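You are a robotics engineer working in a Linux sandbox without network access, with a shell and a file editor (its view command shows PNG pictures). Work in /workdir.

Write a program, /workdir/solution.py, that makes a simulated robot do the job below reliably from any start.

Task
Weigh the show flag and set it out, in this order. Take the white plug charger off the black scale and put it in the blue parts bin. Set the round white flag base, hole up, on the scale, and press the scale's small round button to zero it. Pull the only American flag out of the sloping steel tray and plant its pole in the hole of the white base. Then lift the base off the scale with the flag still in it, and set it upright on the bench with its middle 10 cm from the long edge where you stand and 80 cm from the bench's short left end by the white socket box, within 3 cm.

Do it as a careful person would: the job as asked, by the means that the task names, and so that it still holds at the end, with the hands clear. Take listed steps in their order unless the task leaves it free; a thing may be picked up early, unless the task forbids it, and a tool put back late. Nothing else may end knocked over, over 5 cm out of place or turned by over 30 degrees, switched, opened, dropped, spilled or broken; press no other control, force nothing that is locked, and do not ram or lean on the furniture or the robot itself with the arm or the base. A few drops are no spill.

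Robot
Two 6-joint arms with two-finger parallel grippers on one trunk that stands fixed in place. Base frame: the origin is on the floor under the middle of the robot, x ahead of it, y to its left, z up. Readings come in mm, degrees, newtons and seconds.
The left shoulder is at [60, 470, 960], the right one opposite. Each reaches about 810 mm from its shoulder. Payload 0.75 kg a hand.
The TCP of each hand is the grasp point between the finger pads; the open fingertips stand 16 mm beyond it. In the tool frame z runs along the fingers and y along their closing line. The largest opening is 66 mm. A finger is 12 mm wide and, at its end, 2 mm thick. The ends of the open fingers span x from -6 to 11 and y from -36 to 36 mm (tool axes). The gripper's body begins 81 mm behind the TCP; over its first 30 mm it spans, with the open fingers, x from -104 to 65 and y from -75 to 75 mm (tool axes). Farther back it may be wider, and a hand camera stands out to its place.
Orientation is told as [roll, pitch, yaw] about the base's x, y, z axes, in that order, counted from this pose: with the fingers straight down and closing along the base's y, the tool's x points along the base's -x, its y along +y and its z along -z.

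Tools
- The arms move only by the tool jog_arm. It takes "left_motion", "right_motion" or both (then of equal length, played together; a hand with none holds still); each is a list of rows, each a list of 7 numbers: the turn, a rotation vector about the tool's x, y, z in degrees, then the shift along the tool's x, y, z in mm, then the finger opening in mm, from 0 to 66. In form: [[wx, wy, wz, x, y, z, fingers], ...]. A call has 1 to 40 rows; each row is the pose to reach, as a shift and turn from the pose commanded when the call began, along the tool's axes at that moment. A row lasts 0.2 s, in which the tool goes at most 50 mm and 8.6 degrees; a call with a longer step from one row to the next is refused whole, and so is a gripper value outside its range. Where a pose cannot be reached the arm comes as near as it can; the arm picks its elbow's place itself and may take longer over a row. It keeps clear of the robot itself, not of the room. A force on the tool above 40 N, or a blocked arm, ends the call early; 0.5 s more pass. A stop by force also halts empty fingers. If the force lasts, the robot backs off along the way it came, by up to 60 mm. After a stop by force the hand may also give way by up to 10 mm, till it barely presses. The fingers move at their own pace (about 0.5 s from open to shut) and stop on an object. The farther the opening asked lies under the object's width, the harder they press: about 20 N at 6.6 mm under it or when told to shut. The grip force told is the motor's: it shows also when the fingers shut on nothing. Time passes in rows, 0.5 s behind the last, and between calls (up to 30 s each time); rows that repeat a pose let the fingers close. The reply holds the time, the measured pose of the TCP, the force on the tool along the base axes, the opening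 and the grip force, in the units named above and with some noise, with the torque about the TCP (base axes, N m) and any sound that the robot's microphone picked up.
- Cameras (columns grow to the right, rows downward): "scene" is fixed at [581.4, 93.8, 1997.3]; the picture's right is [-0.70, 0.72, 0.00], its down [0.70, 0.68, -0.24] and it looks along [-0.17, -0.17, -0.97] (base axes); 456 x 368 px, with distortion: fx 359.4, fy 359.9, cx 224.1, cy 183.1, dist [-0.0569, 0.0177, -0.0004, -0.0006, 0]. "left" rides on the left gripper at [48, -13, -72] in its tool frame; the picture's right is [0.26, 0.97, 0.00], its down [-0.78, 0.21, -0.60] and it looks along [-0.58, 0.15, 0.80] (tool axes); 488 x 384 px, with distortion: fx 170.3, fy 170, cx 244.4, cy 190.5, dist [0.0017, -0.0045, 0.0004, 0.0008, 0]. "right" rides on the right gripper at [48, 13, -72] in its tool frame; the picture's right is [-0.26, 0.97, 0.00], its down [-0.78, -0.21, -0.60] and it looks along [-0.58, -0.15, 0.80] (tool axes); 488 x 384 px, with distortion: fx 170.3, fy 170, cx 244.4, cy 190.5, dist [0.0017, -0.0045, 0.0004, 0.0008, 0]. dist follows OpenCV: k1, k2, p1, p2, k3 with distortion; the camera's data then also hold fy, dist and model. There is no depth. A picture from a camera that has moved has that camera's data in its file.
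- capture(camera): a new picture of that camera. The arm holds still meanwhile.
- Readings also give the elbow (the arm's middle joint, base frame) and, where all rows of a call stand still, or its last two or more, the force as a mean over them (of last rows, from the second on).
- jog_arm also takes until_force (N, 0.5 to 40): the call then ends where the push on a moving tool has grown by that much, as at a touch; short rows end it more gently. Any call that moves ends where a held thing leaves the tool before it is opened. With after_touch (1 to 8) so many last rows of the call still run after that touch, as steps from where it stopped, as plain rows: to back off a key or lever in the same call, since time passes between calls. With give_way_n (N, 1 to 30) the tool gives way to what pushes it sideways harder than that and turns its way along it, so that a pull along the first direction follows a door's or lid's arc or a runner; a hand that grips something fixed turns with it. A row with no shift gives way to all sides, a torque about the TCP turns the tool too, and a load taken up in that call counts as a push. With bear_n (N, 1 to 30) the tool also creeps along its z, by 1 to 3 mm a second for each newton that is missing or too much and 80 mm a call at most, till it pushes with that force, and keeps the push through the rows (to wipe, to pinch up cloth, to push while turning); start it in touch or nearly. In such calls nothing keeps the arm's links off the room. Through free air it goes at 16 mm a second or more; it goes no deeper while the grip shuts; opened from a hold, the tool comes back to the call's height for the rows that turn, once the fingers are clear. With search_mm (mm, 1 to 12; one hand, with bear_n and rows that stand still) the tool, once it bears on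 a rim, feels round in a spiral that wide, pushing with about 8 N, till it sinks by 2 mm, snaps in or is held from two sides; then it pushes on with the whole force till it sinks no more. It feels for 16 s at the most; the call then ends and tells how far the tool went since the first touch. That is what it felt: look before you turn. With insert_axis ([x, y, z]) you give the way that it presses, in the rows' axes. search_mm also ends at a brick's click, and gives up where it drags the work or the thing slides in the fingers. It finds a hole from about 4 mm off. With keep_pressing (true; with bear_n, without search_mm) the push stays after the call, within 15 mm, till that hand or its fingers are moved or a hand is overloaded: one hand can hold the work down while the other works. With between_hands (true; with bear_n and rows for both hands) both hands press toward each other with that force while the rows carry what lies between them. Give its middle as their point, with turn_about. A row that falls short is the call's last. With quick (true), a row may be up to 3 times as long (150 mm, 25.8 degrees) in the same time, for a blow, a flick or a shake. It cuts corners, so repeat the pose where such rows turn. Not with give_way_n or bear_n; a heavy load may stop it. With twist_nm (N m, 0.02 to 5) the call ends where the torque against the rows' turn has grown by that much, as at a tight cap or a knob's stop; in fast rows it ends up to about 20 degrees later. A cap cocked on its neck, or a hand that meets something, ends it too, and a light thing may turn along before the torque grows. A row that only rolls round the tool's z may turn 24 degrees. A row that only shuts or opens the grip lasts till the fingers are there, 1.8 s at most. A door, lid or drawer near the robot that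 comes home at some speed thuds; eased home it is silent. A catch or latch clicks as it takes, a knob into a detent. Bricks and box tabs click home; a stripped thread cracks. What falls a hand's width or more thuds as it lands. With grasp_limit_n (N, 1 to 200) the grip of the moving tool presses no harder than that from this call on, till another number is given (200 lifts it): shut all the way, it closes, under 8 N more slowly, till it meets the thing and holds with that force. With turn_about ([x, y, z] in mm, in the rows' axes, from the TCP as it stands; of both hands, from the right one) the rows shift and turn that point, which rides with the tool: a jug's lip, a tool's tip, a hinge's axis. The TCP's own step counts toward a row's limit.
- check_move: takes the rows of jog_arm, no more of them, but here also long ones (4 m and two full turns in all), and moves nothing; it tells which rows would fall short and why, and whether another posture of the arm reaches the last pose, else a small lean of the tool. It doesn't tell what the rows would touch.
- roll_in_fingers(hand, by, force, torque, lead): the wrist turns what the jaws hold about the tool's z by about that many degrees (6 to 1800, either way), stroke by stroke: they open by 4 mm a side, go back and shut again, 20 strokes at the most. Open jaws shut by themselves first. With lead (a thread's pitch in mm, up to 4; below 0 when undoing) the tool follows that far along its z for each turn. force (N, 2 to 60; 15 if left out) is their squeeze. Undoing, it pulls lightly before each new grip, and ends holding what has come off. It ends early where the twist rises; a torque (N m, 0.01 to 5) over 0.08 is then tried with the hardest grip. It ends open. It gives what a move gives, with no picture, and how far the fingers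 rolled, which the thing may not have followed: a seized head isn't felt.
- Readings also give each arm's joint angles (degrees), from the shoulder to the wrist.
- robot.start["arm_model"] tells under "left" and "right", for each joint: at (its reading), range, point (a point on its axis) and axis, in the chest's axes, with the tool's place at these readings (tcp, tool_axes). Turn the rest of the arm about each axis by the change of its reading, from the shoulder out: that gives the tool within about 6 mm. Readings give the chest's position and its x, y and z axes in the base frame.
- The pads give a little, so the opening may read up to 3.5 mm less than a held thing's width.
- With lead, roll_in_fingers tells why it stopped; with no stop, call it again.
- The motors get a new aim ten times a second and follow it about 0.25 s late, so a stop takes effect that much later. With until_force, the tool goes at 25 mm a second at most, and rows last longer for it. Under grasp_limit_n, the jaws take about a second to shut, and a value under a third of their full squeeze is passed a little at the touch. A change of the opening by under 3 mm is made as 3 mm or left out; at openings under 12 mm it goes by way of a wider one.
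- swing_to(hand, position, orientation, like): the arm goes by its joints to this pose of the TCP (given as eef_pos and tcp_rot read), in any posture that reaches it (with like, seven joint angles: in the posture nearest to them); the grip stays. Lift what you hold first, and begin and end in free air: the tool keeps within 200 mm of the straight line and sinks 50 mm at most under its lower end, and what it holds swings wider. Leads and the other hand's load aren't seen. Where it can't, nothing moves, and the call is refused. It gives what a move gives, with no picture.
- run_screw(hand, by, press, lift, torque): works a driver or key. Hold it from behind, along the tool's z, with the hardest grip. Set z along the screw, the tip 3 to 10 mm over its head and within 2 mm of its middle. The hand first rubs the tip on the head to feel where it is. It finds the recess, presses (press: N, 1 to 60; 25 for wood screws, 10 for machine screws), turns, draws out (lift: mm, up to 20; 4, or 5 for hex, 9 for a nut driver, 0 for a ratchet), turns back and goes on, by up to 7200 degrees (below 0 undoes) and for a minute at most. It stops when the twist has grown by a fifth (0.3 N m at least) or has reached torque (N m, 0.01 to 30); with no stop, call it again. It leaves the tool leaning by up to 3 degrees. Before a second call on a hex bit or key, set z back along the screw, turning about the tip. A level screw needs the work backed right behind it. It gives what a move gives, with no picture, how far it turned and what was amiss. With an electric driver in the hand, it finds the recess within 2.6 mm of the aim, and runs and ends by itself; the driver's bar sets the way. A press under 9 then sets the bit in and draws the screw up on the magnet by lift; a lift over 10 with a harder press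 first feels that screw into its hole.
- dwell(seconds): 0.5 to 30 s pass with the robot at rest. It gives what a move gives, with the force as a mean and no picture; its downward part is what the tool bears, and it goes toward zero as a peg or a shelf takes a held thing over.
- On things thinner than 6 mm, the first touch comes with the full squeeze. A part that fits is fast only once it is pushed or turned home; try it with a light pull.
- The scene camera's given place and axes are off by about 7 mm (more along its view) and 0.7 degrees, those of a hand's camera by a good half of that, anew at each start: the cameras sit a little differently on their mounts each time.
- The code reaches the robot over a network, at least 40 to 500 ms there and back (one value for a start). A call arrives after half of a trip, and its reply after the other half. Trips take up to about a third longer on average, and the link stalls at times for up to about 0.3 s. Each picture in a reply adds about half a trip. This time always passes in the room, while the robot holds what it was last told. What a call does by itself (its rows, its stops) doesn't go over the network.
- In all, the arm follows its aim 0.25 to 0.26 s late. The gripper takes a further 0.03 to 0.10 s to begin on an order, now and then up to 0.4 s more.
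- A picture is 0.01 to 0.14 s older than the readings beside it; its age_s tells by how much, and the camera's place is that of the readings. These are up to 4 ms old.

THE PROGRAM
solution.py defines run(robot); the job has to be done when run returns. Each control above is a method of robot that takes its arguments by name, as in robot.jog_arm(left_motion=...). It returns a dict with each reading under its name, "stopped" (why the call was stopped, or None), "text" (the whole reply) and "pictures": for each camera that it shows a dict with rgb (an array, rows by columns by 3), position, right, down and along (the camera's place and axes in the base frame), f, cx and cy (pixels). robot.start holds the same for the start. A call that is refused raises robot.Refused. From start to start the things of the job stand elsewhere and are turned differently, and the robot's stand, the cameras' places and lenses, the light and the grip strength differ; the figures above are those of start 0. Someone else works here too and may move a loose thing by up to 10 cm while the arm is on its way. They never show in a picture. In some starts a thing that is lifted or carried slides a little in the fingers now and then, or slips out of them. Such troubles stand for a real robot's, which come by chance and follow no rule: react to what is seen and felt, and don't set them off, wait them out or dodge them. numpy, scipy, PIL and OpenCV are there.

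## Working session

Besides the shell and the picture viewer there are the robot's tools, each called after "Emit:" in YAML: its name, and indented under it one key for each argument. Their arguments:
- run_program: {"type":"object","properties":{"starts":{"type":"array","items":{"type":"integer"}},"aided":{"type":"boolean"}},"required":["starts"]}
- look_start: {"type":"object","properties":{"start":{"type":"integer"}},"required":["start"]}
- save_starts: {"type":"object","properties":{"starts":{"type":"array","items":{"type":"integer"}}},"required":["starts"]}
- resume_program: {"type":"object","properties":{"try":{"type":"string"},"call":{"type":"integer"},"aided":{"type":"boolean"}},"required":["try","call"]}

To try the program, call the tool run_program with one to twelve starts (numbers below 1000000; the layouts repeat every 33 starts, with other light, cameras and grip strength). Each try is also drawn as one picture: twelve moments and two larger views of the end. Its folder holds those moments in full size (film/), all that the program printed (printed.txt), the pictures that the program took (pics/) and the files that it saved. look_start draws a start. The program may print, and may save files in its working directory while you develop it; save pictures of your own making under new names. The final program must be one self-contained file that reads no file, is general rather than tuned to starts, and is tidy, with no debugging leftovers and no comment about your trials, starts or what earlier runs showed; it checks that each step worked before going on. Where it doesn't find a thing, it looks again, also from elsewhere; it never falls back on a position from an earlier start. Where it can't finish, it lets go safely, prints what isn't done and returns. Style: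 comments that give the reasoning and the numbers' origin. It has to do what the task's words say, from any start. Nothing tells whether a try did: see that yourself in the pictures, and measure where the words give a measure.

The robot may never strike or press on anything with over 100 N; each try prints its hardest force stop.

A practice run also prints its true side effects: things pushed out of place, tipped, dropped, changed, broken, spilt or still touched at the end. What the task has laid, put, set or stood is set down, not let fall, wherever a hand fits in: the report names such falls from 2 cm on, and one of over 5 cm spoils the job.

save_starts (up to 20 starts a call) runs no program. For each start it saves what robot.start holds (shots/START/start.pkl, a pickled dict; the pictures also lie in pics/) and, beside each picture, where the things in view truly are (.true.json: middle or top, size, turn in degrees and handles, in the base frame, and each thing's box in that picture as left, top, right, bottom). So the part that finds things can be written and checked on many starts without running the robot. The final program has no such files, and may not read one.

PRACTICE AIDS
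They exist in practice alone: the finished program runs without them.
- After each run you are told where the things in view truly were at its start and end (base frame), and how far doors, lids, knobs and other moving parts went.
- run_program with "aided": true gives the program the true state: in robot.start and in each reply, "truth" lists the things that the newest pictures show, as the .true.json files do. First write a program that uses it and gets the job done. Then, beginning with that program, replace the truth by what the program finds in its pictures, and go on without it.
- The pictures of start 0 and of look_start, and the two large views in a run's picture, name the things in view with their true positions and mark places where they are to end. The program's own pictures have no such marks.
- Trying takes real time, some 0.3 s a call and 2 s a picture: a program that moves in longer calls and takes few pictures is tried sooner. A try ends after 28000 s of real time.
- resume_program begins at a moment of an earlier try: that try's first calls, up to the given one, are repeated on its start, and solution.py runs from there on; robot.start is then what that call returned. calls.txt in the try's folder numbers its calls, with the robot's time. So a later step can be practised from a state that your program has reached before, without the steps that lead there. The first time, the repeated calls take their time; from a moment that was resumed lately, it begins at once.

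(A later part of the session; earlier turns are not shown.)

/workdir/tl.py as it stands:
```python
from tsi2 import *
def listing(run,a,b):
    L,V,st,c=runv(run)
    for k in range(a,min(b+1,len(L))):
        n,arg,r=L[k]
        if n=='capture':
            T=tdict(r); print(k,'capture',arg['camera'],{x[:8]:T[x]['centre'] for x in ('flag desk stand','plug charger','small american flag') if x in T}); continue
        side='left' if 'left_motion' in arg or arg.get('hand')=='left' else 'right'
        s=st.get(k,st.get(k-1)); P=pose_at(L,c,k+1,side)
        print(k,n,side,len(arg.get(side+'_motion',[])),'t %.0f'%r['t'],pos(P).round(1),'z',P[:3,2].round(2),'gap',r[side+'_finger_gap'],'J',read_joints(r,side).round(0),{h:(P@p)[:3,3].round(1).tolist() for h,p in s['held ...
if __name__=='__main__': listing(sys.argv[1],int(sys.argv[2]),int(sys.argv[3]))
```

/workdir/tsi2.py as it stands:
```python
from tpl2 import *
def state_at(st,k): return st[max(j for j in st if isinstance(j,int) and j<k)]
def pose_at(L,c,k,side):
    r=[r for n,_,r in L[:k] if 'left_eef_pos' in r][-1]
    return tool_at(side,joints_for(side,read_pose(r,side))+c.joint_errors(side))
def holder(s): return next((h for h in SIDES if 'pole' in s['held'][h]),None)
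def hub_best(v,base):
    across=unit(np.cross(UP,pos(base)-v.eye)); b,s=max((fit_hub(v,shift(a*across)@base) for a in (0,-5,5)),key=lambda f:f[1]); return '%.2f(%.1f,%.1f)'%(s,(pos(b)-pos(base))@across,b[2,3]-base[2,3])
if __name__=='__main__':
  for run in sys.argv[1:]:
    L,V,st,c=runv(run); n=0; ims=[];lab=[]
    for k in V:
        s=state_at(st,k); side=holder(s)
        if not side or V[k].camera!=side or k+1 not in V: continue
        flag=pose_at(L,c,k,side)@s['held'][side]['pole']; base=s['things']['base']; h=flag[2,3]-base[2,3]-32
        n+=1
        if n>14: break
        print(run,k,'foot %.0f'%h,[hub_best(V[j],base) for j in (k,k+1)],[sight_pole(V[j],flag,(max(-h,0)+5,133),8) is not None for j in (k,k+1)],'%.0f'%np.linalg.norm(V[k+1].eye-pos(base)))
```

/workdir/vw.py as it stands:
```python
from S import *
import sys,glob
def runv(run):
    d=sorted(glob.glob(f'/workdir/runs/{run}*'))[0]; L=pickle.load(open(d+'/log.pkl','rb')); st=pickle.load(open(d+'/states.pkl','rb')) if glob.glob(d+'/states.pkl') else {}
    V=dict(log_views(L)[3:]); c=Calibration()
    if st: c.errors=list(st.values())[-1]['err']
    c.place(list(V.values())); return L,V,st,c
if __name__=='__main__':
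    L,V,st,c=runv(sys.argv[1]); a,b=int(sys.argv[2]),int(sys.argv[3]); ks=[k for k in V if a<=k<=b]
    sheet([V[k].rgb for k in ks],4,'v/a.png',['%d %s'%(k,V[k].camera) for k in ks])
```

Emit:
run_program:
  starts: [4,5,6,7,8,12,14,15]
  aided: true

```text
start 4: the program ran to its end; ended at 416 s after 191 calls; force stops 0; side effects: none; picture: runs/029_start4/film.png
truly, at the start (base frame, mm): plug charger middle [485.0, 70.0, 820.0], turned 90.0 degrees; parts bin middle [476.0, 236.0, 822.0], turned -46.0 degrees; flag desk stand middle [512.0, -181.0, 806.0], turned 139.0 degrees; kitchen scale pan top [513.0, 50.0, 808.0], turned -90.0 degrees; kitchen scale tare button middle [409.0, -5.0, 809.0], slid to -0.0 (shut 0.0, open 2.0); small american flag middle [589.0, -430.0, 1082.0], turned -57.0 degrees; white stand's hole top [512.0, -181.0, 797.0], turned 139.0 degrees; demo bench top [760.0, 10.0, 790.0], turned 90.0 degrees; degreaser spray middle [460.0, 600.0, 925.0], turned -70.0 degrees; sponge bowl middle [460.0, 425.0, 815.0], turned 90.0 degrees; flag cloth middle [550.0, -477.0, 1110.0], its own corners [[592.0, -436.0, 1093.0], [513.0, -511.0, 1035.0], [478.0, -447.0, 1094.0], [590.0, -460.0, 1191.0]], 41% lying open
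truly, at the end (base frame, mm): plug charger middle [475.0, 246.0, 812.0], turned 81.0 degrees; parts bin middle [469.0, 238.0, 822.0], turned -45.0 degrees; flag desk stand middle [484.0, -102.0, 806.0], turned -175.0 degrees; kitchen scale pan top [513.0, 50.0, 808.0], turned -90.0 degrees; kitchen scale tare button middle [409.0, -5.0, 809.0], slid to -0.0 (shut 0.0, open 2.0); small american flag middle [488.0, -106.0, 937.0], turned 27.0 degrees; white stand's hole top [484.0, -102.0, 797.0], turned -175.0 degrees; demo bench top [760.0, 10.0, 790.0], turned 90.0 degrees
truly, parts that move: kitchen scale tare button slides from 0 (shut) to 2 (open) mm: -0 at the start, -0 to 2 on the way, -0 at the end; degreaser spray trigger turns from 0 (shut) to 20 (open) degrees: -0 at the start, -0 to -0 on the way, -0 at the end; turntable plate turns from 0 (shut) to 360 (open) degrees: 0.3 at the start, 0.3 to 0.3 on the way, 0.3 at the end
== [62] survey
white 1818
== [84] charger_to_bin
   look_for base
== [110] base_to_scale
   [117] heard: click
zero 0.94822294
== [122] zero_scale
 pull -0 pull 7 pull 15 pull 22 pull 29   foot 1 0.5   foot 1 -0.5
   sight base [ 3.14 -0.11] foot [1.95 0.5 ] rise 1.2 hi -2.2 dist 157 cross 82  0.2 -0.3/-3.9>-7.5  0.2 -0.0/-17.2>-22.1
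   deep 1 [array([-0.04,  0.15, 21.43]), array([-0.16, -0.53, 23.64])]
== [171] plant_flag
goal miss [-0.19  1.1   0.  ]
== [188] set_out
The job is done.
calls 191 pics 55 cpu 14

start 5: the program ran to its end; ended at 541 s after 229 calls; force stops 0; side effects: none; picture: runs/029_start5/film.png
truly, at the start (base frame, mm): plug charger middle [559.0, 120.0, 820.0], turned 90.0 degrees; parts bin middle [465.0, 300.0, 822.0], turned -103.0 degrees; flag desk stand middle [493.0, -82.0, 806.0], turned 43.0 degrees; kitchen scale pan top [587.0, 100.0, 808.0], turned -90.0 degrees; kitchen scale tare button middle [483.0, 45.0, 809.0], slid to -0.0 (shut 0.0, open 2.0); small american flag middle [539.0, -380.0, 1082.0], turned -57.0 degrees; white stand's hole top [493.0, -82.0, 797.0], turned 43.0 degrees; demo bench top [710.0, 60.0, 790.0], turned 90.0 degrees; flag cloth middle [500.0, -428.0, 1110.0], its own corners [[541.0, -386.0, 1093.0], [463.0, -461.0, 1035.0], [428.0, -397.0, 1094.0], [540.0, -410.0, 1191.0]], 41% lying open; locating pin middle [524.0, -518.0, 951.0], turned 90.0 degrees; locating pin middle [524.0, -534.0, 947.0], turned 90.0 degrees; locating pin middle [524.0, -550.0, 943.0], turned 90.0 degrees; locating pin middle [524.0, -566.0, 939.0], turned 90.0 degrees; degreaser spray middle [410.0, 650.0, 925.0], turned -70.0 degrees; locating pin middle [524.0, -582.0, 934.0], turned 90.0 degrees; sponge bowl middle [410.0, 475.0, 815.0], turned 90.0 degrees
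truly, at the end (base frame, mm): plug charger middle [469.0, 306.0, 816.0], turned 75.0 degrees; parts bin middle [465.0, 300.0, 822.0], turned -103.0 degrees; flag desk stand middle [438.0, -57.0, 806.0], turned 76.0 degrees; kitchen scale pan top [587.0, 100.0, 808.0], turned -90.0 degrees; kitchen scale tare button middle [483.0, 45.0, 809.0], slid to -0.0 (shut 0.0, open 2.0); small american flag middle [443.0, -56.0, 937.0], turned 43.0 degrees; white stand's hole top [438.0, -57.0, 797.0], turned 76.0 degrees; demo bench top [710.0, 60.0, 790.0], turned 90.0 degrees; degreaser spray middle [410.0, 650.0, 925.0], turned -70.0 degrees; sponge bowl middle [410.0, 475.0, 815.0], turned 90.0 degrees
truly, parts that move: kitchen scale tare button slides from 0 (shut) to 2 (open) mm: -0 at the start, -0 to 2 on the way, -0 at the end; degreaser spray trigger turns from 0 (shut) to 20 (open) degrees: -0 at the start, -0 to -0 on the way, -0 at the end; turntable plate turns from 0 (shut) to 360 (open) degrees: 0.3 at the start, 0.3 to 0.3 on the way, 0.3 at the end
== [67] survey
white 1884
== [87] charger_to_bin
== [110] base_to_scale
   [118] heard: click
zero 0.8950521
== [123] zero_scale
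 pull 0 pull 7 pull 14 pull 22 pull 30   foot 1 0.1Setback: the right arm finds no way to carry its load to [562.  78. 939.].
Setback: the right arm finds no way to carry its load to [562.  78. 939.].
   foot 1 -0.9
   sight base [0.54 0.78] foot [ 1.49 -0.5 ] rise 0.4 hi -0.8 dist 154 cross 89  0.4 -0.3/0.5>0.6
   sight base [0.78 2.34] foot [ 0.12 -0.  ] rise 0.1 hi -1.0 dist 153 cross 89  -0.8 -1.3/-4.9>-4.8
   sight base [-1.02 -1.46] foot [0.2  0.12] rise -0.2 hi -0.7 dist 154 cross 89  -0.5 1.5/-3.4>-6.9  0.8 0.1/-22.0>-21.9  2.1 0.6/-21.6>-21.6  2.5 1.3/-21.7>-21.8  3.0 1.2/-21.7>-22.1
   deep 2 [array([-1.63, -2.92, 23.14]), array([-0.33,  0.15, 21.68])]
== [208] plant_flag
goal miss [ 2.19 -2.73  0.  ]
== [227] set_out
The job is done.
calls 229 pics 60 cpu 14

start 6: the program ran to its end; ended at 417 s after 189 calls; force stops 0; side effects: none; picture: runs/029_start6/film.png
truly, at the start (base frame, mm): plug charger middle [520.0, 20.0, 820.0], turned 90.0 degrees; parts bin middle [469.0, 232.0, 822.0], turned 89.0 degrees; flag desk stand middle [572.0, -218.0, 806.0], turned -22.0 degrees; kitchen scale pan top [548.0, 0.0, 808.0], turned -90.0 degrees; kitchen scale tare button middle [444.0, -55.0, 809.0], slid to -0.0 (shut 0.0, open 2.0); small american flag middle [539.0, -480.0, 1082.0], turned -57.0 degrees; white stand's hole top [572.0, -218.0, 797.0], turned -22.0 degrees; demo bench top [710.0, -40.0, 790.0], turned 90.0 degrees; degreaser spray middle [410.0, 550.0, 925.0], turned -70.0 degrees; sponge bowl middle [410.0, 375.0, 815.0], turned 90.0 degrees; flag cloth middle [500.0, -528.0, 1110.0], its own corners [[541.0, -486.0, 1093.0], [463.0, -561.0, 1035.0], [428.0, -497.0, 1094.0], [540.0, -510.0, 1191.0]], 41%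 lying open; display turntable plug middle [605.0, 579.0, 880.0], turned 0.0 degrees; washer middle [444.0, 254.0, 795.0], turned 179.0 degrees
truly, at the end (base frame, mm): plug charger middle [460.0, 244.0, 809.0], turned 93.0 degrees; parts bin middle [469.0, 232.0, 822.0], turned 89.0 degrees; flag desk stand middle [436.0, -152.0, 806.0], turned -13.0 degrees; kitchen scale pan top [548.0, 0.0, 808.0], turned -90.0 degrees; kitchen scale tare button middle [444.0, -55.0, 809.0], slid to -0.0 (shut 0.0, open 2.0); small american flag middle [441.0, -149.0, 937.0], turned 29.0 degrees; white stand's hole top [436.0, -152.0, 797.0], turned -13.0 degrees; demo bench top [710.0, -40.0, 790.0], turned 90.0 degrees; degreaser spray middle [410.0, 550.0, 925.0], turned -70.0 degrees
truly, parts that move: kitchen scale tare button slides from 0 (shut) to 2 (open) mm: -0 at the start, -0 to 2 on the way, -0 at the end; turntable plate turns from 0 (shut) to 360 (open) degrees: 0.3 at the start, 0.3 to 0.3 on the way, 0.3 at the end; degreaser spray trigger turns from 0 (shut) to 20 (open) degrees: -0 at the start, -0 to -0 on the way, -0 at the end; button slides from 0 (shut) to 2 (open) mm: -0 at the start, -0 to -0 on the way, -0 at the end
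== [60] survey
white 1955
== [80] charger_to_bin
   look_for base
Setback: the base has been moved.
== [115] base_to_scale
   [123] heard: click
zero 0.9146469
== [128] zero_scale
 pull 0 pull 9 pull 17 pull 26   foot 1 1.0   foot 1 -0.0
   sight base [ 0.03 -2.78] foot [ 0.67 -0.23] rise -1.5 hi 0.5 dist 167 cross 93  -0.3 -0.1/-4.7>-8.7  0.1 -0.5/-20.5>-24.3
   deep 1 [array([-1.16, -1.06, 24.13]), array([-0.22, -0.94, 23.9 ])]
== [170] plant_flag
goal miss [ 0.99  2.4  -0.  ]
== [186] set_out
The job is done.
calls 189 pics 59 cpu 14

start 7: the program ran to its end; ended at 421 s after 179 calls; force stops 0; side effects: none; picture: runs/029_start7/film.png
truly, at the start (base frame, mm): plug charger middle [480.0, 83.0, 820.0], turned 90.0 degrees; parts bin middle [430.0, 213.0, 822.0], turned -90.0 degrees; flag desk stand middle [415.0, -110.0, 806.0], turned -30.0 degrees; kitchen scale pan top [508.0, 63.0, 808.0], turned -90.0 degrees; kitchen scale tare button middle [404.0, 8.0, 809.0], slid to -0.0 (shut 0.0, open 2.0); small american flag middle [539.0, -480.0, 1082.0], turned -57.0 degrees; white stand's hole top [415.0, -110.0, 797.0], turned -30.0 degrees; demo bench top [710.0, -40.0, 790.0], turned 90.0 degrees; degreaser spray trigger middle [397.0, 584.0, 1015.0], turned to -0.0 degrees (shut 0.0, open 20.0); degreaser spray middle [410.0, 550.0, 925.0], turned -70.0 degrees; sponge bowl middle [410.0, 375.0, 815.0], turned 90.0 degrees; flag cloth middle [500.0, -528.0, 1110.0], its own corners [[541.0, -486.0, 1093.0], [463.0, -561.0, 1035.0], [428.0, -497.0, 1094.0], [540.0, -510.0, 1191.0]], 41% lying open; display turntable plug middle [605.0, 579.0, 880.0], turned 0.0 degrees; bolt middle [430.0, 228.0, 803.0], turned 0.0 degrees
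truly, at the end (base frame, mm): plug charger middle [433.0, 219.0, 815.0], turned 101.0 degrees; parts bin middle [430.0, 213.0, 822.0], turned -90.0 degrees; flag desk stand middle [439.0, -150.0, 806.0], turned -13.0 degrees; kitchen scale pan top [508.0, 63.0, 808.0], turned -90.0 degrees; kitchen scale tare button middle [404.0, 8.0, 809.0], slid to -0.0 (shut 0.0, open 2.0); small american flag middle [442.0, -156.0, 937.0], turned 35.0 degrees; white stand's hole top [439.0, -150.0, 797.0], turned -13.0 degrees; demo bench top [710.0, -40.0, 790.0], turned 90.0 degrees
truly, parts that move: kitchen scale tare button slides from 0 (shut) to 2 (open) mm: -0 at the start, -0 to 2 on the way, -0 at the end; degreaser spray trigger turns from 0 (shut) to 20 (open) degrees: -0 at the start, -0 to -0 on the way, -0 at the end; turntable plate turns from 0 (shut) to 360 (open) degrees: 0.3 at the start, 0.3 to 0.3 on the way, 0.3 at the end
== [59] survey
white 2373
== [80] charger_to_bin
== [98] base_to_scale
   [105] heard: click
zero 0.91986763
== [110] zero_scale
 pull -0 pull 8 pull 16 pull 22 pull 29   foot 1 2.0   foot 1 1.0
   sight base [ 0.9  -0.27] foot [2.89 0.34] rise -1.5 hi 0.0 dist 158 cross 87  1.2 -0.2/-4.8>-8.8  0.6 -0.3/-18.9>-22.9
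   deep 1 [array([-0.09,  1.16, 23.12]), array([-0.42,  0.41, 22.49])]
== [158] plant_flag
goal miss [ 3.58  1.55 -0.  ]
== [176] set_out
The job is done.
calls 179 pics 54 cpu 14

start 8: the program ran to its end; ended at 657 s after 285 calls; force stops 0; side effects: none; picture: runs/029_start8/film.png
truly, at the start (base frame, mm): plug charger middle [537.0, 120.0, 820.0], turned 90.0 degrees; parts bin middle [441.0, 298.0, 822.0], turned 130.0 degrees; flag desk stand middle [502.0, -87.0, 806.0], turned 104.0 degrees; kitchen scale pan top [565.0, 100.0, 808.0], turned -90.0 degrees; kitchen scale tare button middle [461.0, 45.0, 809.0], slid to -0.0 (shut 0.0, open 2.0); small american flag middle [539.0, -380.0, 1082.0], turned -57.0 degrees; white stand's hole top [502.0, -87.0, 797.0], turned 104.0 degrees; demo bench top [710.0, 60.0, 790.0], turned 90.0 degrees; flag cloth middle [500.0, -428.0, 1110.0], its own corners [[541.0, -386.0, 1093.0], [463.0, -461.0, 1035.0], [428.0, -397.0, 1094.0], [540.0, -410.0, 1191.0]], 41% lying open; locating pin middle [524.0, -518.0, 951.0], turned 90.0 degrees; locating pin middle [524.0, -534.0, 947.0], turned 90.0 degrees; locating pin middle [524.0, -550.0, 943.0], turned 90.0 degrees; locating pin middle [524.0, -566.0, 939.0], turned 90.0 degrees; degreaser spray middle [410.0, 650.0, 925.0], turned -70.0 degrees; sponge bowl middle [410.0, 475.0, 815.0], turned 90.0 degrees; nut middle [442.0, 328.0, 798.0], turned -140.0 degrees
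truly, at the end (base frame, mm): plug charger middle [438.0, 314.0, 811.0], turned 88.0 degrees; parts bin middle [432.0, 304.0, 822.0], turned 132.0 degrees; flag desk stand middle [602.0, 60.0, 824.0], turned 98.0 degrees; kitchen scale pan top [565.0, 100.0, 808.0], turned -90.0 degrees; kitchen scale tare button middle [461.0, 45.0, 809.0], slid to -0.0 (shut 0.0, open 2.0); small american flag middle [592.0, -40.0, 793.0], turned -87.0 degrees; white stand's hole top [602.0, 60.0, 815.0], turned 98.0 degrees; demo bench top [710.0, 60.0, 790.0], turned 90.0 degrees; sponge bowl middle [410.0, 475.0, 815.0], turned 90.0 degrees
truly, parts that move: kitchen scale tare button slides from 0 (shut) to 2 (open) mm: -0 at the start, -0 to 2 on the way, -0 at the end; degreaser spray trigger turns from 0 (shut) to 20 (open) degrees: -0 at the start, -0 to -0 on the way, -0 at the end; turntable plate turns from 0 (shut) to 360 (open) degrees: 0.3 at the start, 0.3 to 0.3 on the way, 0.3 at the end
== [63] survey
   [73] STOP stopped in row 7 (left hand): the held thing left the tool; the commanded pose is now the measured one
Setback: left arm: stopped in row 7 (left hand): the held thing left the tool; the commanded pose is now the measured one.
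   look_for charger
white 1856
== [101] charger_to_bin
== [122] base_to_scale
   [129] heard: click
zero 0.8760356
== [134] zero_scale
 pull 0 pull 7 pull 15 pull 22 pull 31   foot 1 1.0   foot 1 -1.0
   sight base [ 0.14 -0.99] foot [2.83 0.82] rise -2.5 hi 1.0 dist 162 cross 95  0.9 -0.1/0.3>0.3
   sight base [0.37 1.36] foot [-0.13 -0.08] rise 0.5 hi 1.0 dist 161 cross 95  -0.2 0.1/-4.2>-9.6  -0.1 0.7/-20.5>-23.1
   deep 1 [array([ 0.54, -0.6 , 24.24]), array([ 0.89, -1.1 , 22.89])]
== [196] plant_flag
Setback: the base is no longer between the fingers.
   look_for base
Setback: the base is not to be seen.
   look_for base
Setback: the base is not to be seen.
   look_for base
Setback: the base is not to be seen.
   look_for base
Setback: the base is not to be seen.
   look_for base
Setback: the base is not to be seen.
Not done: setting the base with the flag at its place on the bench.
calls 285 pics 84 cpu 20

start 12: the program ran to its end; ended at 511 s after 193 calls; force stops 0; side effects: none; picture: runs/029_start12/film.png
truly, at the start (base frame, mm): plug charger middle [528.0, 20.0, 820.0], turned 90.0 degrees; parts bin middle [393.0, 200.0, 822.0], turned 88.0 degrees; flag desk stand middle [624.0, -183.0, 806.0], turned 114.0 degrees; kitchen scale pan top [556.0, 0.0, 808.0], turned -90.0 degrees; kitchen scale tare button middle [452.0, -55.0, 809.0], slid to -0.0 (shut 0.0, open 2.0); small american flag middle [539.0, -480.0, 1082.0], turned -57.0 degrees; white stand's hole top [624.0, -183.0, 797.0], turned 114.0 degrees; demo bench top [710.0, -40.0, 790.0], turned 90.0 degrees; degreaser spray middle [410.0, 550.0, 925.0], turned -70.0 degrees; sponge bowl middle [410.0, 375.0, 815.0], turned 90.0 degrees; flag cloth middle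 [500.0, -528.0, 1110.0], its own corners [[541.0, -486.0, 1093.0], [463.0, -561.0, 1035.0], [428.0, -497.0, 1094.0], [540.0, -510.0, 1191.0]], 41% lying open; display turntable plug middle [605.0, 579.0, 880.0], turned 0.0 degrees; washer middle [369.0, 223.0, 795.0], turned 178.0 degrees
truly, at the end (base frame, mm): plug charger middle [387.0, 213.0, 809.0], turned 91.0 degrees; parts bin middle [393.0, 200.0, 822.0], turned 88.0 degrees; flag desk stand middle [437.0, -151.0, 806.0], turned 71.0 degrees; kitchen scale pan top [556.0, 0.0, 808.0], turned -90.0 degrees; kitchen scale tare button middle [452.0, -55.0, 809.0], slid to -0.0 (shut 0.0, open 2.0); small american flag middle [440.0, -157.0, 937.0], turned 15.0 degrees; white stand's hole top [437.0, -151.0, 797.0], turned 71.0 degrees; demo bench top [710.0, -40.0, 790.0], turned 90.0 degrees; degreaser spray middle [410.0, 550.0, 925.0], turned -70.0 degrees; flag cloth middle [457.0, -204.0, 969.0], its own corners [[444.0, -156.0, 949.0], [481.0, -250.0, 896.0], [398.0, -246.0, 940.0], [447.0, -162.0, 1050.0]], 48% lying open
truly, parts that move: kitchen scale tare button slides from 0 (shut) to 2 (open) mm: -0 at the start, -0 to 2 on the way, -0 at the end; degreaser spray trigger turns from 0 (shut) to 20 (open) degrees: -0 at the start, -0 to -0 on the way, -0 at the end; turntable plate turns from 0 (shut) to 360 (open) degrees: 0.3 at the start, 0.3 to 0.3 on the way, 0.3 at the end
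== [61] survey
white 1652
== [81] charger_to_bin
   look_for base
Setback: the base has been moved.
== [115] base_to_scale
   [122] heard: click
zero 0.9488631
== [127] zero_scale
 pull 0 pull 8 pull 15 pull 22 pull 30   foot 1 1.4   foot 1 -0.6
   sight base [-0.12 -2.37] foot [1.06 0.5 ] rise -0.8 hi -0.3 dist 150 cross 90  0.0 -0.4/-4.7>-7.6  -0.2 -0.8/-19.4>-23.6
   deep 1 [array([ 0.49, -0.45, 23.71]), array([-0.7 , -0.1 , 23.05])]
== [174] plant_flag
goal miss [3.73 2.26 0.  ]
== [191] set_out
The job is done.
calls 193 pics 59 cpu 14

start 14: the program ran to its end; ended at 405 s after 181 calls; force stops 0; side effects: none; picture: runs/029_start14/film.png
truly, at the start (base frame, mm): plug charger middle [480.0, 1.0, 820.0], turned 90.0 degrees; parts bin middle [430.0, 131.0, 822.0], turned -90.0 degrees; flag desk stand middle [579.0, -160.0, 806.0], turned -178.0 degrees; kitchen scale pan top [508.0, -19.0, 808.0], turned -90.0 degrees; kitchen scale tare button middle [404.0, -74.0, 809.0], slid to -0.0 (shut 0.0, open 2.0); small american flag middle [540.0, -580.0, 1082.0], turned -57.0 degrees; white stand's hole top [579.0, -160.0, 797.0], turned -178.0 degrees; demo bench top [710.0, -140.0, 790.0], turned 90.0 degrees; degreaser spray trigger middle [397.0, 485.0, 1015.0], turned to -0.0 degrees (shut 0.0, open 20.0); degreaser spray middle [410.0, 450.0, 925.0], turned -70.0 degrees; flag cloth middle [500.0, -627.0, 1110.0], its own corners [[542.0, -586.0, 1093.0], [464.0, -661.0, 1035.0], [428.0, -597.0, 1094.0], [540.0, -610.0, 1191.0]], 41% lying open; display turntable plug middle [605.0, 479.0, 880.0], turned 0.0 degrees; sponge bowl middle [410.0, 275.0, 815.0], turned 90.0 degrees
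truly, at the end (base frame, mm): plug charger middle [434.0, 135.0, 815.0], turned 89.0 degrees; parts bin middle [430.0, 131.0, 822.0], turned -90.0 degrees; flag desk stand middle [438.0, -254.0, 806.0], turned 153.0 degrees; kitchen scale pan top [508.0, -19.0, 808.0], turned -90.0 degrees; kitchen scale tare button middle [404.0, -74.0, 809.0], slid to -0.0 (shut 0.0, open 2.0); small american flag middle [440.0, -260.0, 937.0], turned 20.0 degrees; white stand's hole top [438.0, -254.0, 797.0], turned 153.0 degrees; demo bench top [710.0, -140.0, 790.0], turned 90.0 degrees; degreaser spray middle [410.0, 450.0, 925.0], turned -70.0 degrees; flag cloth middle [461.0, -304.0, 969.0], its own corners [[444.0, -259.0, 949.0], [490.0, -347.0, 896.0], [405.0, -350.0, 937.0], [445.0, -265.0, 1051.0]], 49% lying open
truly, parts that move: kitchen scale tare button slides from 0 (shut) to 2 (open) mm: -0 at the start, -0 to 2 on the way, -0 at the end; degreaser spray trigger turns from 0 (shut) to 20 (open) degrees: -0 at the start, -0 to -0 on the way, -0 at the end; turntable plate turns from 0 (shut) to 360 (open) degrees: 0.3 at the start, 0.3 to 0.3 on the way, 0.3 at the end
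== [59] survey
white 1909
== [83] charger_to_bin
== [103] base_to_scale
   [110] heard: click
zero 0.943859
== [115] zero_scale
 pull -0 pull 4 pull 9 pull 14 pull 18 pull 23 pull 29   foot 1 0.5   foot 1 -0.5
   sight base [0.74 0.79] foot [-1.72 -0.88] rise 0.2 hi 0.9 dist 171 cross 87  0.1 0.7/-3.0>-6.3  -0.3 -0.5/-16.9>-22.3
   deep 1 [array([ 0.29,  0.01, 23.68]), array([-0.31, -0.14, 23.72])]
== [163] plant_flag
goal miss [4.43 1.95 0.  ]
== [179] set_out
The job is done.
calls 181 pics 54 cpu 14

start 15: the program ran to its end; ended at 443 s after 206 calls; force stops 5, the hardest at 40 N; side effects: none; picture: runs/029_start15/film.png
truly, at the start (base frame, mm): plug charger middle [530.0, 45.0, 820.0], turned 90.0 degrees; parts bin middle [480.0, 175.0, 822.0], turned -90.0 degrees; flag desk stand middle [525.0, -262.0, 806.0], turned 14.0 degrees; kitchen scale pan top [558.0, 25.0, 808.0], turned -90.0 degrees; kitchen scale tare button middle [454.0, -30.0, 809.0], slid to -0.0 (shut 0.0, open 2.0); small american flag middle [589.0, -530.0, 1082.0], turned -57.0 degrees; white stand's hole top [525.0, -262.0, 797.0], turned 14.0 degrees; demo bench top [760.0, -90.0, 790.0], turned 90.0 degrees; degreaser spray trigger middle [447.0, 535.0, 1015.0], turned to -0.0 degrees (shut 0.0, open 20.0); degreaser spray middle [460.0, 500.0, 925.0], turned -70.0 degrees; flag cloth middle [550.0, -577.0, 1110.0], its own corners [[592.0, -536.0, 1093.0], [514.0, -611.0, 1035.0], [478.0, -547.0, 1094.0], [590.0, -560.0, 1191.0]], 41% lying open; sponge bowl middle [460.0, 325.0, 815.0], turned 90.0 degrees
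truly, at the end (base frame, mm): plug charger middle [473.0, 175.0, 818.0], turned 96.0 degrees; parts bin middle [480.0, 175.0, 822.0], turned -90.0 degrees; flag desk stand middle [479.0, -205.0, 806.0], turned 82.0 degrees; kitchen scale pan top [558.0, 25.0, 808.0], turned -90.0 degrees; kitchen scale tare button middle [454.0, -30.0, 809.0], slid to -0.0 (shut 0.0, open 2.0); small american flag middle [484.0, -201.0, 937.0], turned 14.0 degrees; white stand's hole top [479.0, -205.0, 797.0], turned 82.0 degrees; demo bench top [760.0, -90.0, 790.0], turned 90.0 degrees; degreaser spray middle [460.0, 500.0, 925.0], turned -70.0 degrees; flag cloth middle [500.0, -245.0, 972.0], its own corners [[489.0, -200.0, 949.0], [519.0, -296.0, 901.0], [437.0, -283.0, 945.0], [493.0, -198.0, 1050.0]], 49% lying open
truly, parts that move: kitchen scale tare button slides from 0 (shut) to 2 (open) mm: -0 at the start, -0 to 2 on the way, -0 at the end; degreaser spray trigger turns from 0 (shut) to 20 (open) degrees: -0 at the start, -0 to -0 on the way, -0 at the end; turntable plate turns from 0 (shut) to 360 (open) degrees: 0.3 at the start, 0.3 to 0.3 on the way, 0.3 at the end
== [58] survey
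   [69] STOP stopped in row 4 (left hand): the force on the tool passed its limit at 40 N (the readings are from after the 
   [71] STOP stopped in row 7 (left hand): the force on the tool passed its limit at 40 N (the readings are from after the 
   [73] STOP stopped in row 16 (left hand): the force on the tool passed its limit at 40 N (the readings are from after the
Setback: left arm: stopped in row 16 (left hand): the force on the tool passed its limit at 40 N (the readings are from after the stop); the commanded pose is now the measured one.
   [77] STOP stopped in row 4 (left hand): the force on the tool passed its limit at 40 N (the readings are from after the 
   [79] STOP stopped in row 6 (left hand): the force on the tool passed its limit at 40 N (the readings are from after the 
white 1915
== [91] charger_to_bin
== [115] base_to_scale
   [122] heard: click
zero 0.3202167
zero 0.91345245
== [129] zero_scale
 pull 0 pull 5 pull 10 pull 18 pull 23 pull 29   foot 1 1.1   foot 1 -1.4
   sight base [-0.48  0.32] foot [ 1.11 -0.31] rise -2.8 hi 1.9 dist 150 cross 99  -1.2 -0.5/0.3>0.1
   sight base [1.38 0.66] foot [-0.18  0.37] rise 0.1 hi 1.5 dist 150 cross 99  0.1 -0.5/-4.4>-7.5  -0.9 1.2/-20.8>-23.1
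   deep 2 [array([-0.44, -0.53, 26.1 ]), array([ 0.55, -0.35, 23.94])]
== [186] plant_flag
goal miss [-4.46  0.65 -0.  ]
== [203] set_out
The job is done.
calls 206 pics 58 cpu 15
```

```bash
cd /workdir && export OMP_NUM_THREADS=1 && python tl.py 029_start8 186 222 | cut -c1-230; python vw.py 029_start8 186 232
```

```text
186 jog_arm right 2 t 430 [547.1  72.2 890.3] z [ 0.7   0.41 -0.58] gap 3.4 J [ 54.  57.  46. -39.  31.  46.] {'pole': [551.0, 76.0, 830.4]}
187 jog_arm right 3 t 431 [546.8  72.9 883.1] z [ 0.7   0.42 -0.59] gap 3.4 J [ 54.  58.  46. -39.  30.  47.] {'pole': [550.5, 76.8, 823.2]}
188 jog_arm right 3 t 432 [546.8  73.5 879.3] z [ 0.7   0.42 -0.58] gap 3.4 J [ 54.  58.  46. -40.  29.  48.] {'pole': [550.7, 77.7, 819.5]}
189 jog_arm right 2 t 434 [547.1  73.8 876.7] z [ 0.7   0.42 -0.58] gap 3.4 J [ 54.  58.  46. -40.  29.  49.] {'pole': [551.0, 78.0, 816.9]}
190 jog_arm right 1 t 434 [546.8  74.2 876.7] z [ 0.7   0.42 -0.58] gap 3.4 J [ 54.  58.  46. -40.  29.  48.] {'pole': [550.7, 78.3, 816.9]}
191 capture right {'flag des': [548.0, 78.0, 824.0], 'plug cha': [438.0, 314.0, 811.0], 'small am': [548.0, 79.0, 955.0]}
192 capture left {'flag des': [548.0, 78.0, 824.0], 'plug cha': [438.0, 314.0, 811.0], 'small am': [548.0, 79.0, 955.0]}
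193 jog_arm right 1 t 436 [547.3  73.7 877.6] z [ 0.7   0.42 -0.58] gap 30.3 J [ 54.  58.  46. -40.  29.  48.] {}
194 jog_arm right 20 t 441 [509.6  51.  911.3] z [ 0.7   0.42 -0.58] gap 30.3 J [ 56.  45.  65. -51.  26.  60.] {}
195 dwell right 0 t 446 [509.2  51.3 913.1] z [ 0.7   0.42 -0.57] gap 30.3 J [ 56.  45.  65. -51.  26.  60.] {}
196 capture left {'flag des': [548.0, 78.0, 824.0], 'plug cha': [438.0, 314.0, 811.0], 'small am': [553.0, 75.0, 955.0]}
197 capture scene {'flag des': [548.0, 78.0, 824.0], 'plug cha': [438.0, 314.0, 811.0], 'small am': [553.0, 75.0, 955.0]}
198 jog_arm right 11 t 450 [ 494.2 -106.5  915.2] z [ 0.59 -0.06 -0.8 ] gap 30.3 J [ 51.  33.  78. -39.  54.  58.] {}
199 jog_arm right 16 t 454 [ 586.8 -254.4 1253.5] z [ 0.91  0.3  -0.27] gap 30.3 J [ 25.   5.  75. -14.  27.  -5.] {}
200 jog_arm right 19 t 458 [ 244.6 -501.6 1218.1] z [ 0.41 -0.07 -0.91] gap 30.3 J [ -9. -39.  94.  -2. 100.  -0.] {}
201 jog_arm left 1 t 459 [536.3 129.1 902.5] z [ 0.21 -0.76 -0.61] gap 65.6 J [-23.  33.  87. -66.  43.  95.] {}
202 jog_arm left 6 t 461 [546.4 130.1 864.3] z [ 0.08 -0.84 -0.53] gap 65.6 J [-20.  44.  80. -73.  54. 108.] {}
203 capture left {'flag des': [548.0, 78.0, 824.0], 'plug cha': [438.0, 314.0, 811.0], 'small am': [553.0, 75.0, 955.0]}
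204 capture scene {'flag des': [548.0, 78.0, 824.0], 'plug cha': [438.0, 314.0, 811.0], 'small am': [553.0, 75.0, 955.0]}
205 jog_arm left 7 t 463 [548.  106.1 847.9] z [ 0.08 -0.84 -0.54] gap 65.6 J [-22.  47.  76. -74.  52. 108.] {}
206 jog_arm left 2 t 464 [549.1 105.2 847.3] z [ 0.08 -0.84 -0.53] gap 65.6 J [-22.  47.  76. -74.  52. 108.] {}
207 jog_arm left 2 t 466 [548.4 104.2 848.8] z [ 0.08 -0.84 -0.53] gap 65.6 J [-22.  47.  76. -74.  52. 108.] {}
208 jog_arm left 6 t 467 [550.5  83.9 836.1] z [ 0.07 -0.84 -0.53] gap 65.6 J [-24.  51.  72. -74.  51. 107.] {}
209 jog_arm left 1 t 468 [552.1  83.2 836.3] z [ 0.08 -0.84 -0.53] gap 17.7 J [-24.  51.  72. -74.  51. 106.] {'base': [550.7, 76.7, 808.0], 'pole': [550.7, 76.7, 815.0]}
210 jog_arm left 7 t 471 [551.7  83.3 864. ] z [ 0.07 -0.84 -0.54] gap 17.7 J [-24.  48.  71. -71.  52. 102.] {'base': [550.3, 77.1, 835.7], 'pole': [550.3, 77.0, 842.7]}
211 jog_arm left 38 t 480 [658.9  36.2 929.8] z [ 0.7  -0.47 -0.54] gap 3.4 J [-36.  53.  47.   4.  24.  -7.] {'base': [662.7, 31.2, 901.4], 'pole': [662.8, 31.2, 908.4]}
212 jog_arm left 33 t 487 [431.5 -50.8 847.8] z [ 0.81 -0.22 -0.54] gap 3.4 J [ -66.   49.   73.   73.   44. -103.] {'base': [436.7, -54.3, 819.4], 'pole': [436.8, -54.3, 826.4]}
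213 jog_arm left 4 t 488 [433.4 -52.6 842. ] z [ 0.82 -0.23 -0.52] gap 3.4 J [ -66.   50.   73.   76.   44. -106.] {'base': [439.2, -56.4, 813.8], 'pole': [439.1, -56.3, 820.8]}
214 jog_arm left 3 t 490 [434.1 -53.2 842.1] z [ 0.83 -0.22 -0.51] gap 3.4 J [ -66.   50.   72.   77.   44. -107.] {'base': [440.3, -57.0, 813.9], 'pole': [440.2, -56.9, 820.9]}
215 jog_arm left 3 t 491 [434.7 -53.3 841.8] z [ 0.83 -0.22 -0.51] gap 3.4 J [ -66.   50.   72.   77.   44. -107.] {'base': [441.0, -57.1, 813.6], 'pole': [440.8, -57.0, 820.6]}
216 jog_arm left 3 t 493 [435.6 -53.2 841.1] z [ 0.83 -0.22 -0.51] gap 3.4 J [ -66.   50.   72.   77.   44. -107.] {}
217 jog_arm left 1 t 494 [430.9 -46.6 813.9] z [ 0.81 -0.2  -0.55] gap 23.5 J [ -66.   52.   73.   76.   44. -107.] {}
218 jog_arm left 13 t 497 [383.9 -34.6 839. ] z [ 0.8  -0.21 -0.56] gap 23.5 J [ -70.   44.   83.   75.   46. -111.] {}
219 jog_arm right 1 t 498 [ 241.7 -501.3 1217.4] z [ 0.41 -0.07 -0.91] gap 50.3 J [ -9. -39.  95.  -1. 100.  -0.] {}
220 capture scene {'flag des': [602.0, 60.0, 824.0], 'plug cha': [438.0, 314.0, 811.0], 'small am': [592.0, -40.0, 793.0]}
221 jog_arm left 15 t 502 [365.1 -45.5 867.6] z [ 0.67 -0.19 -0.72] gap 23.5 J [-70.  41.  77.  51.  47. -28.] {}
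222 capture left {'flag des': [602.0, 60.0, 824.0], 'plug cha': [438.0, 314.0, 811.0], 'small am': [592.0, -40.0, 793.0]}
```

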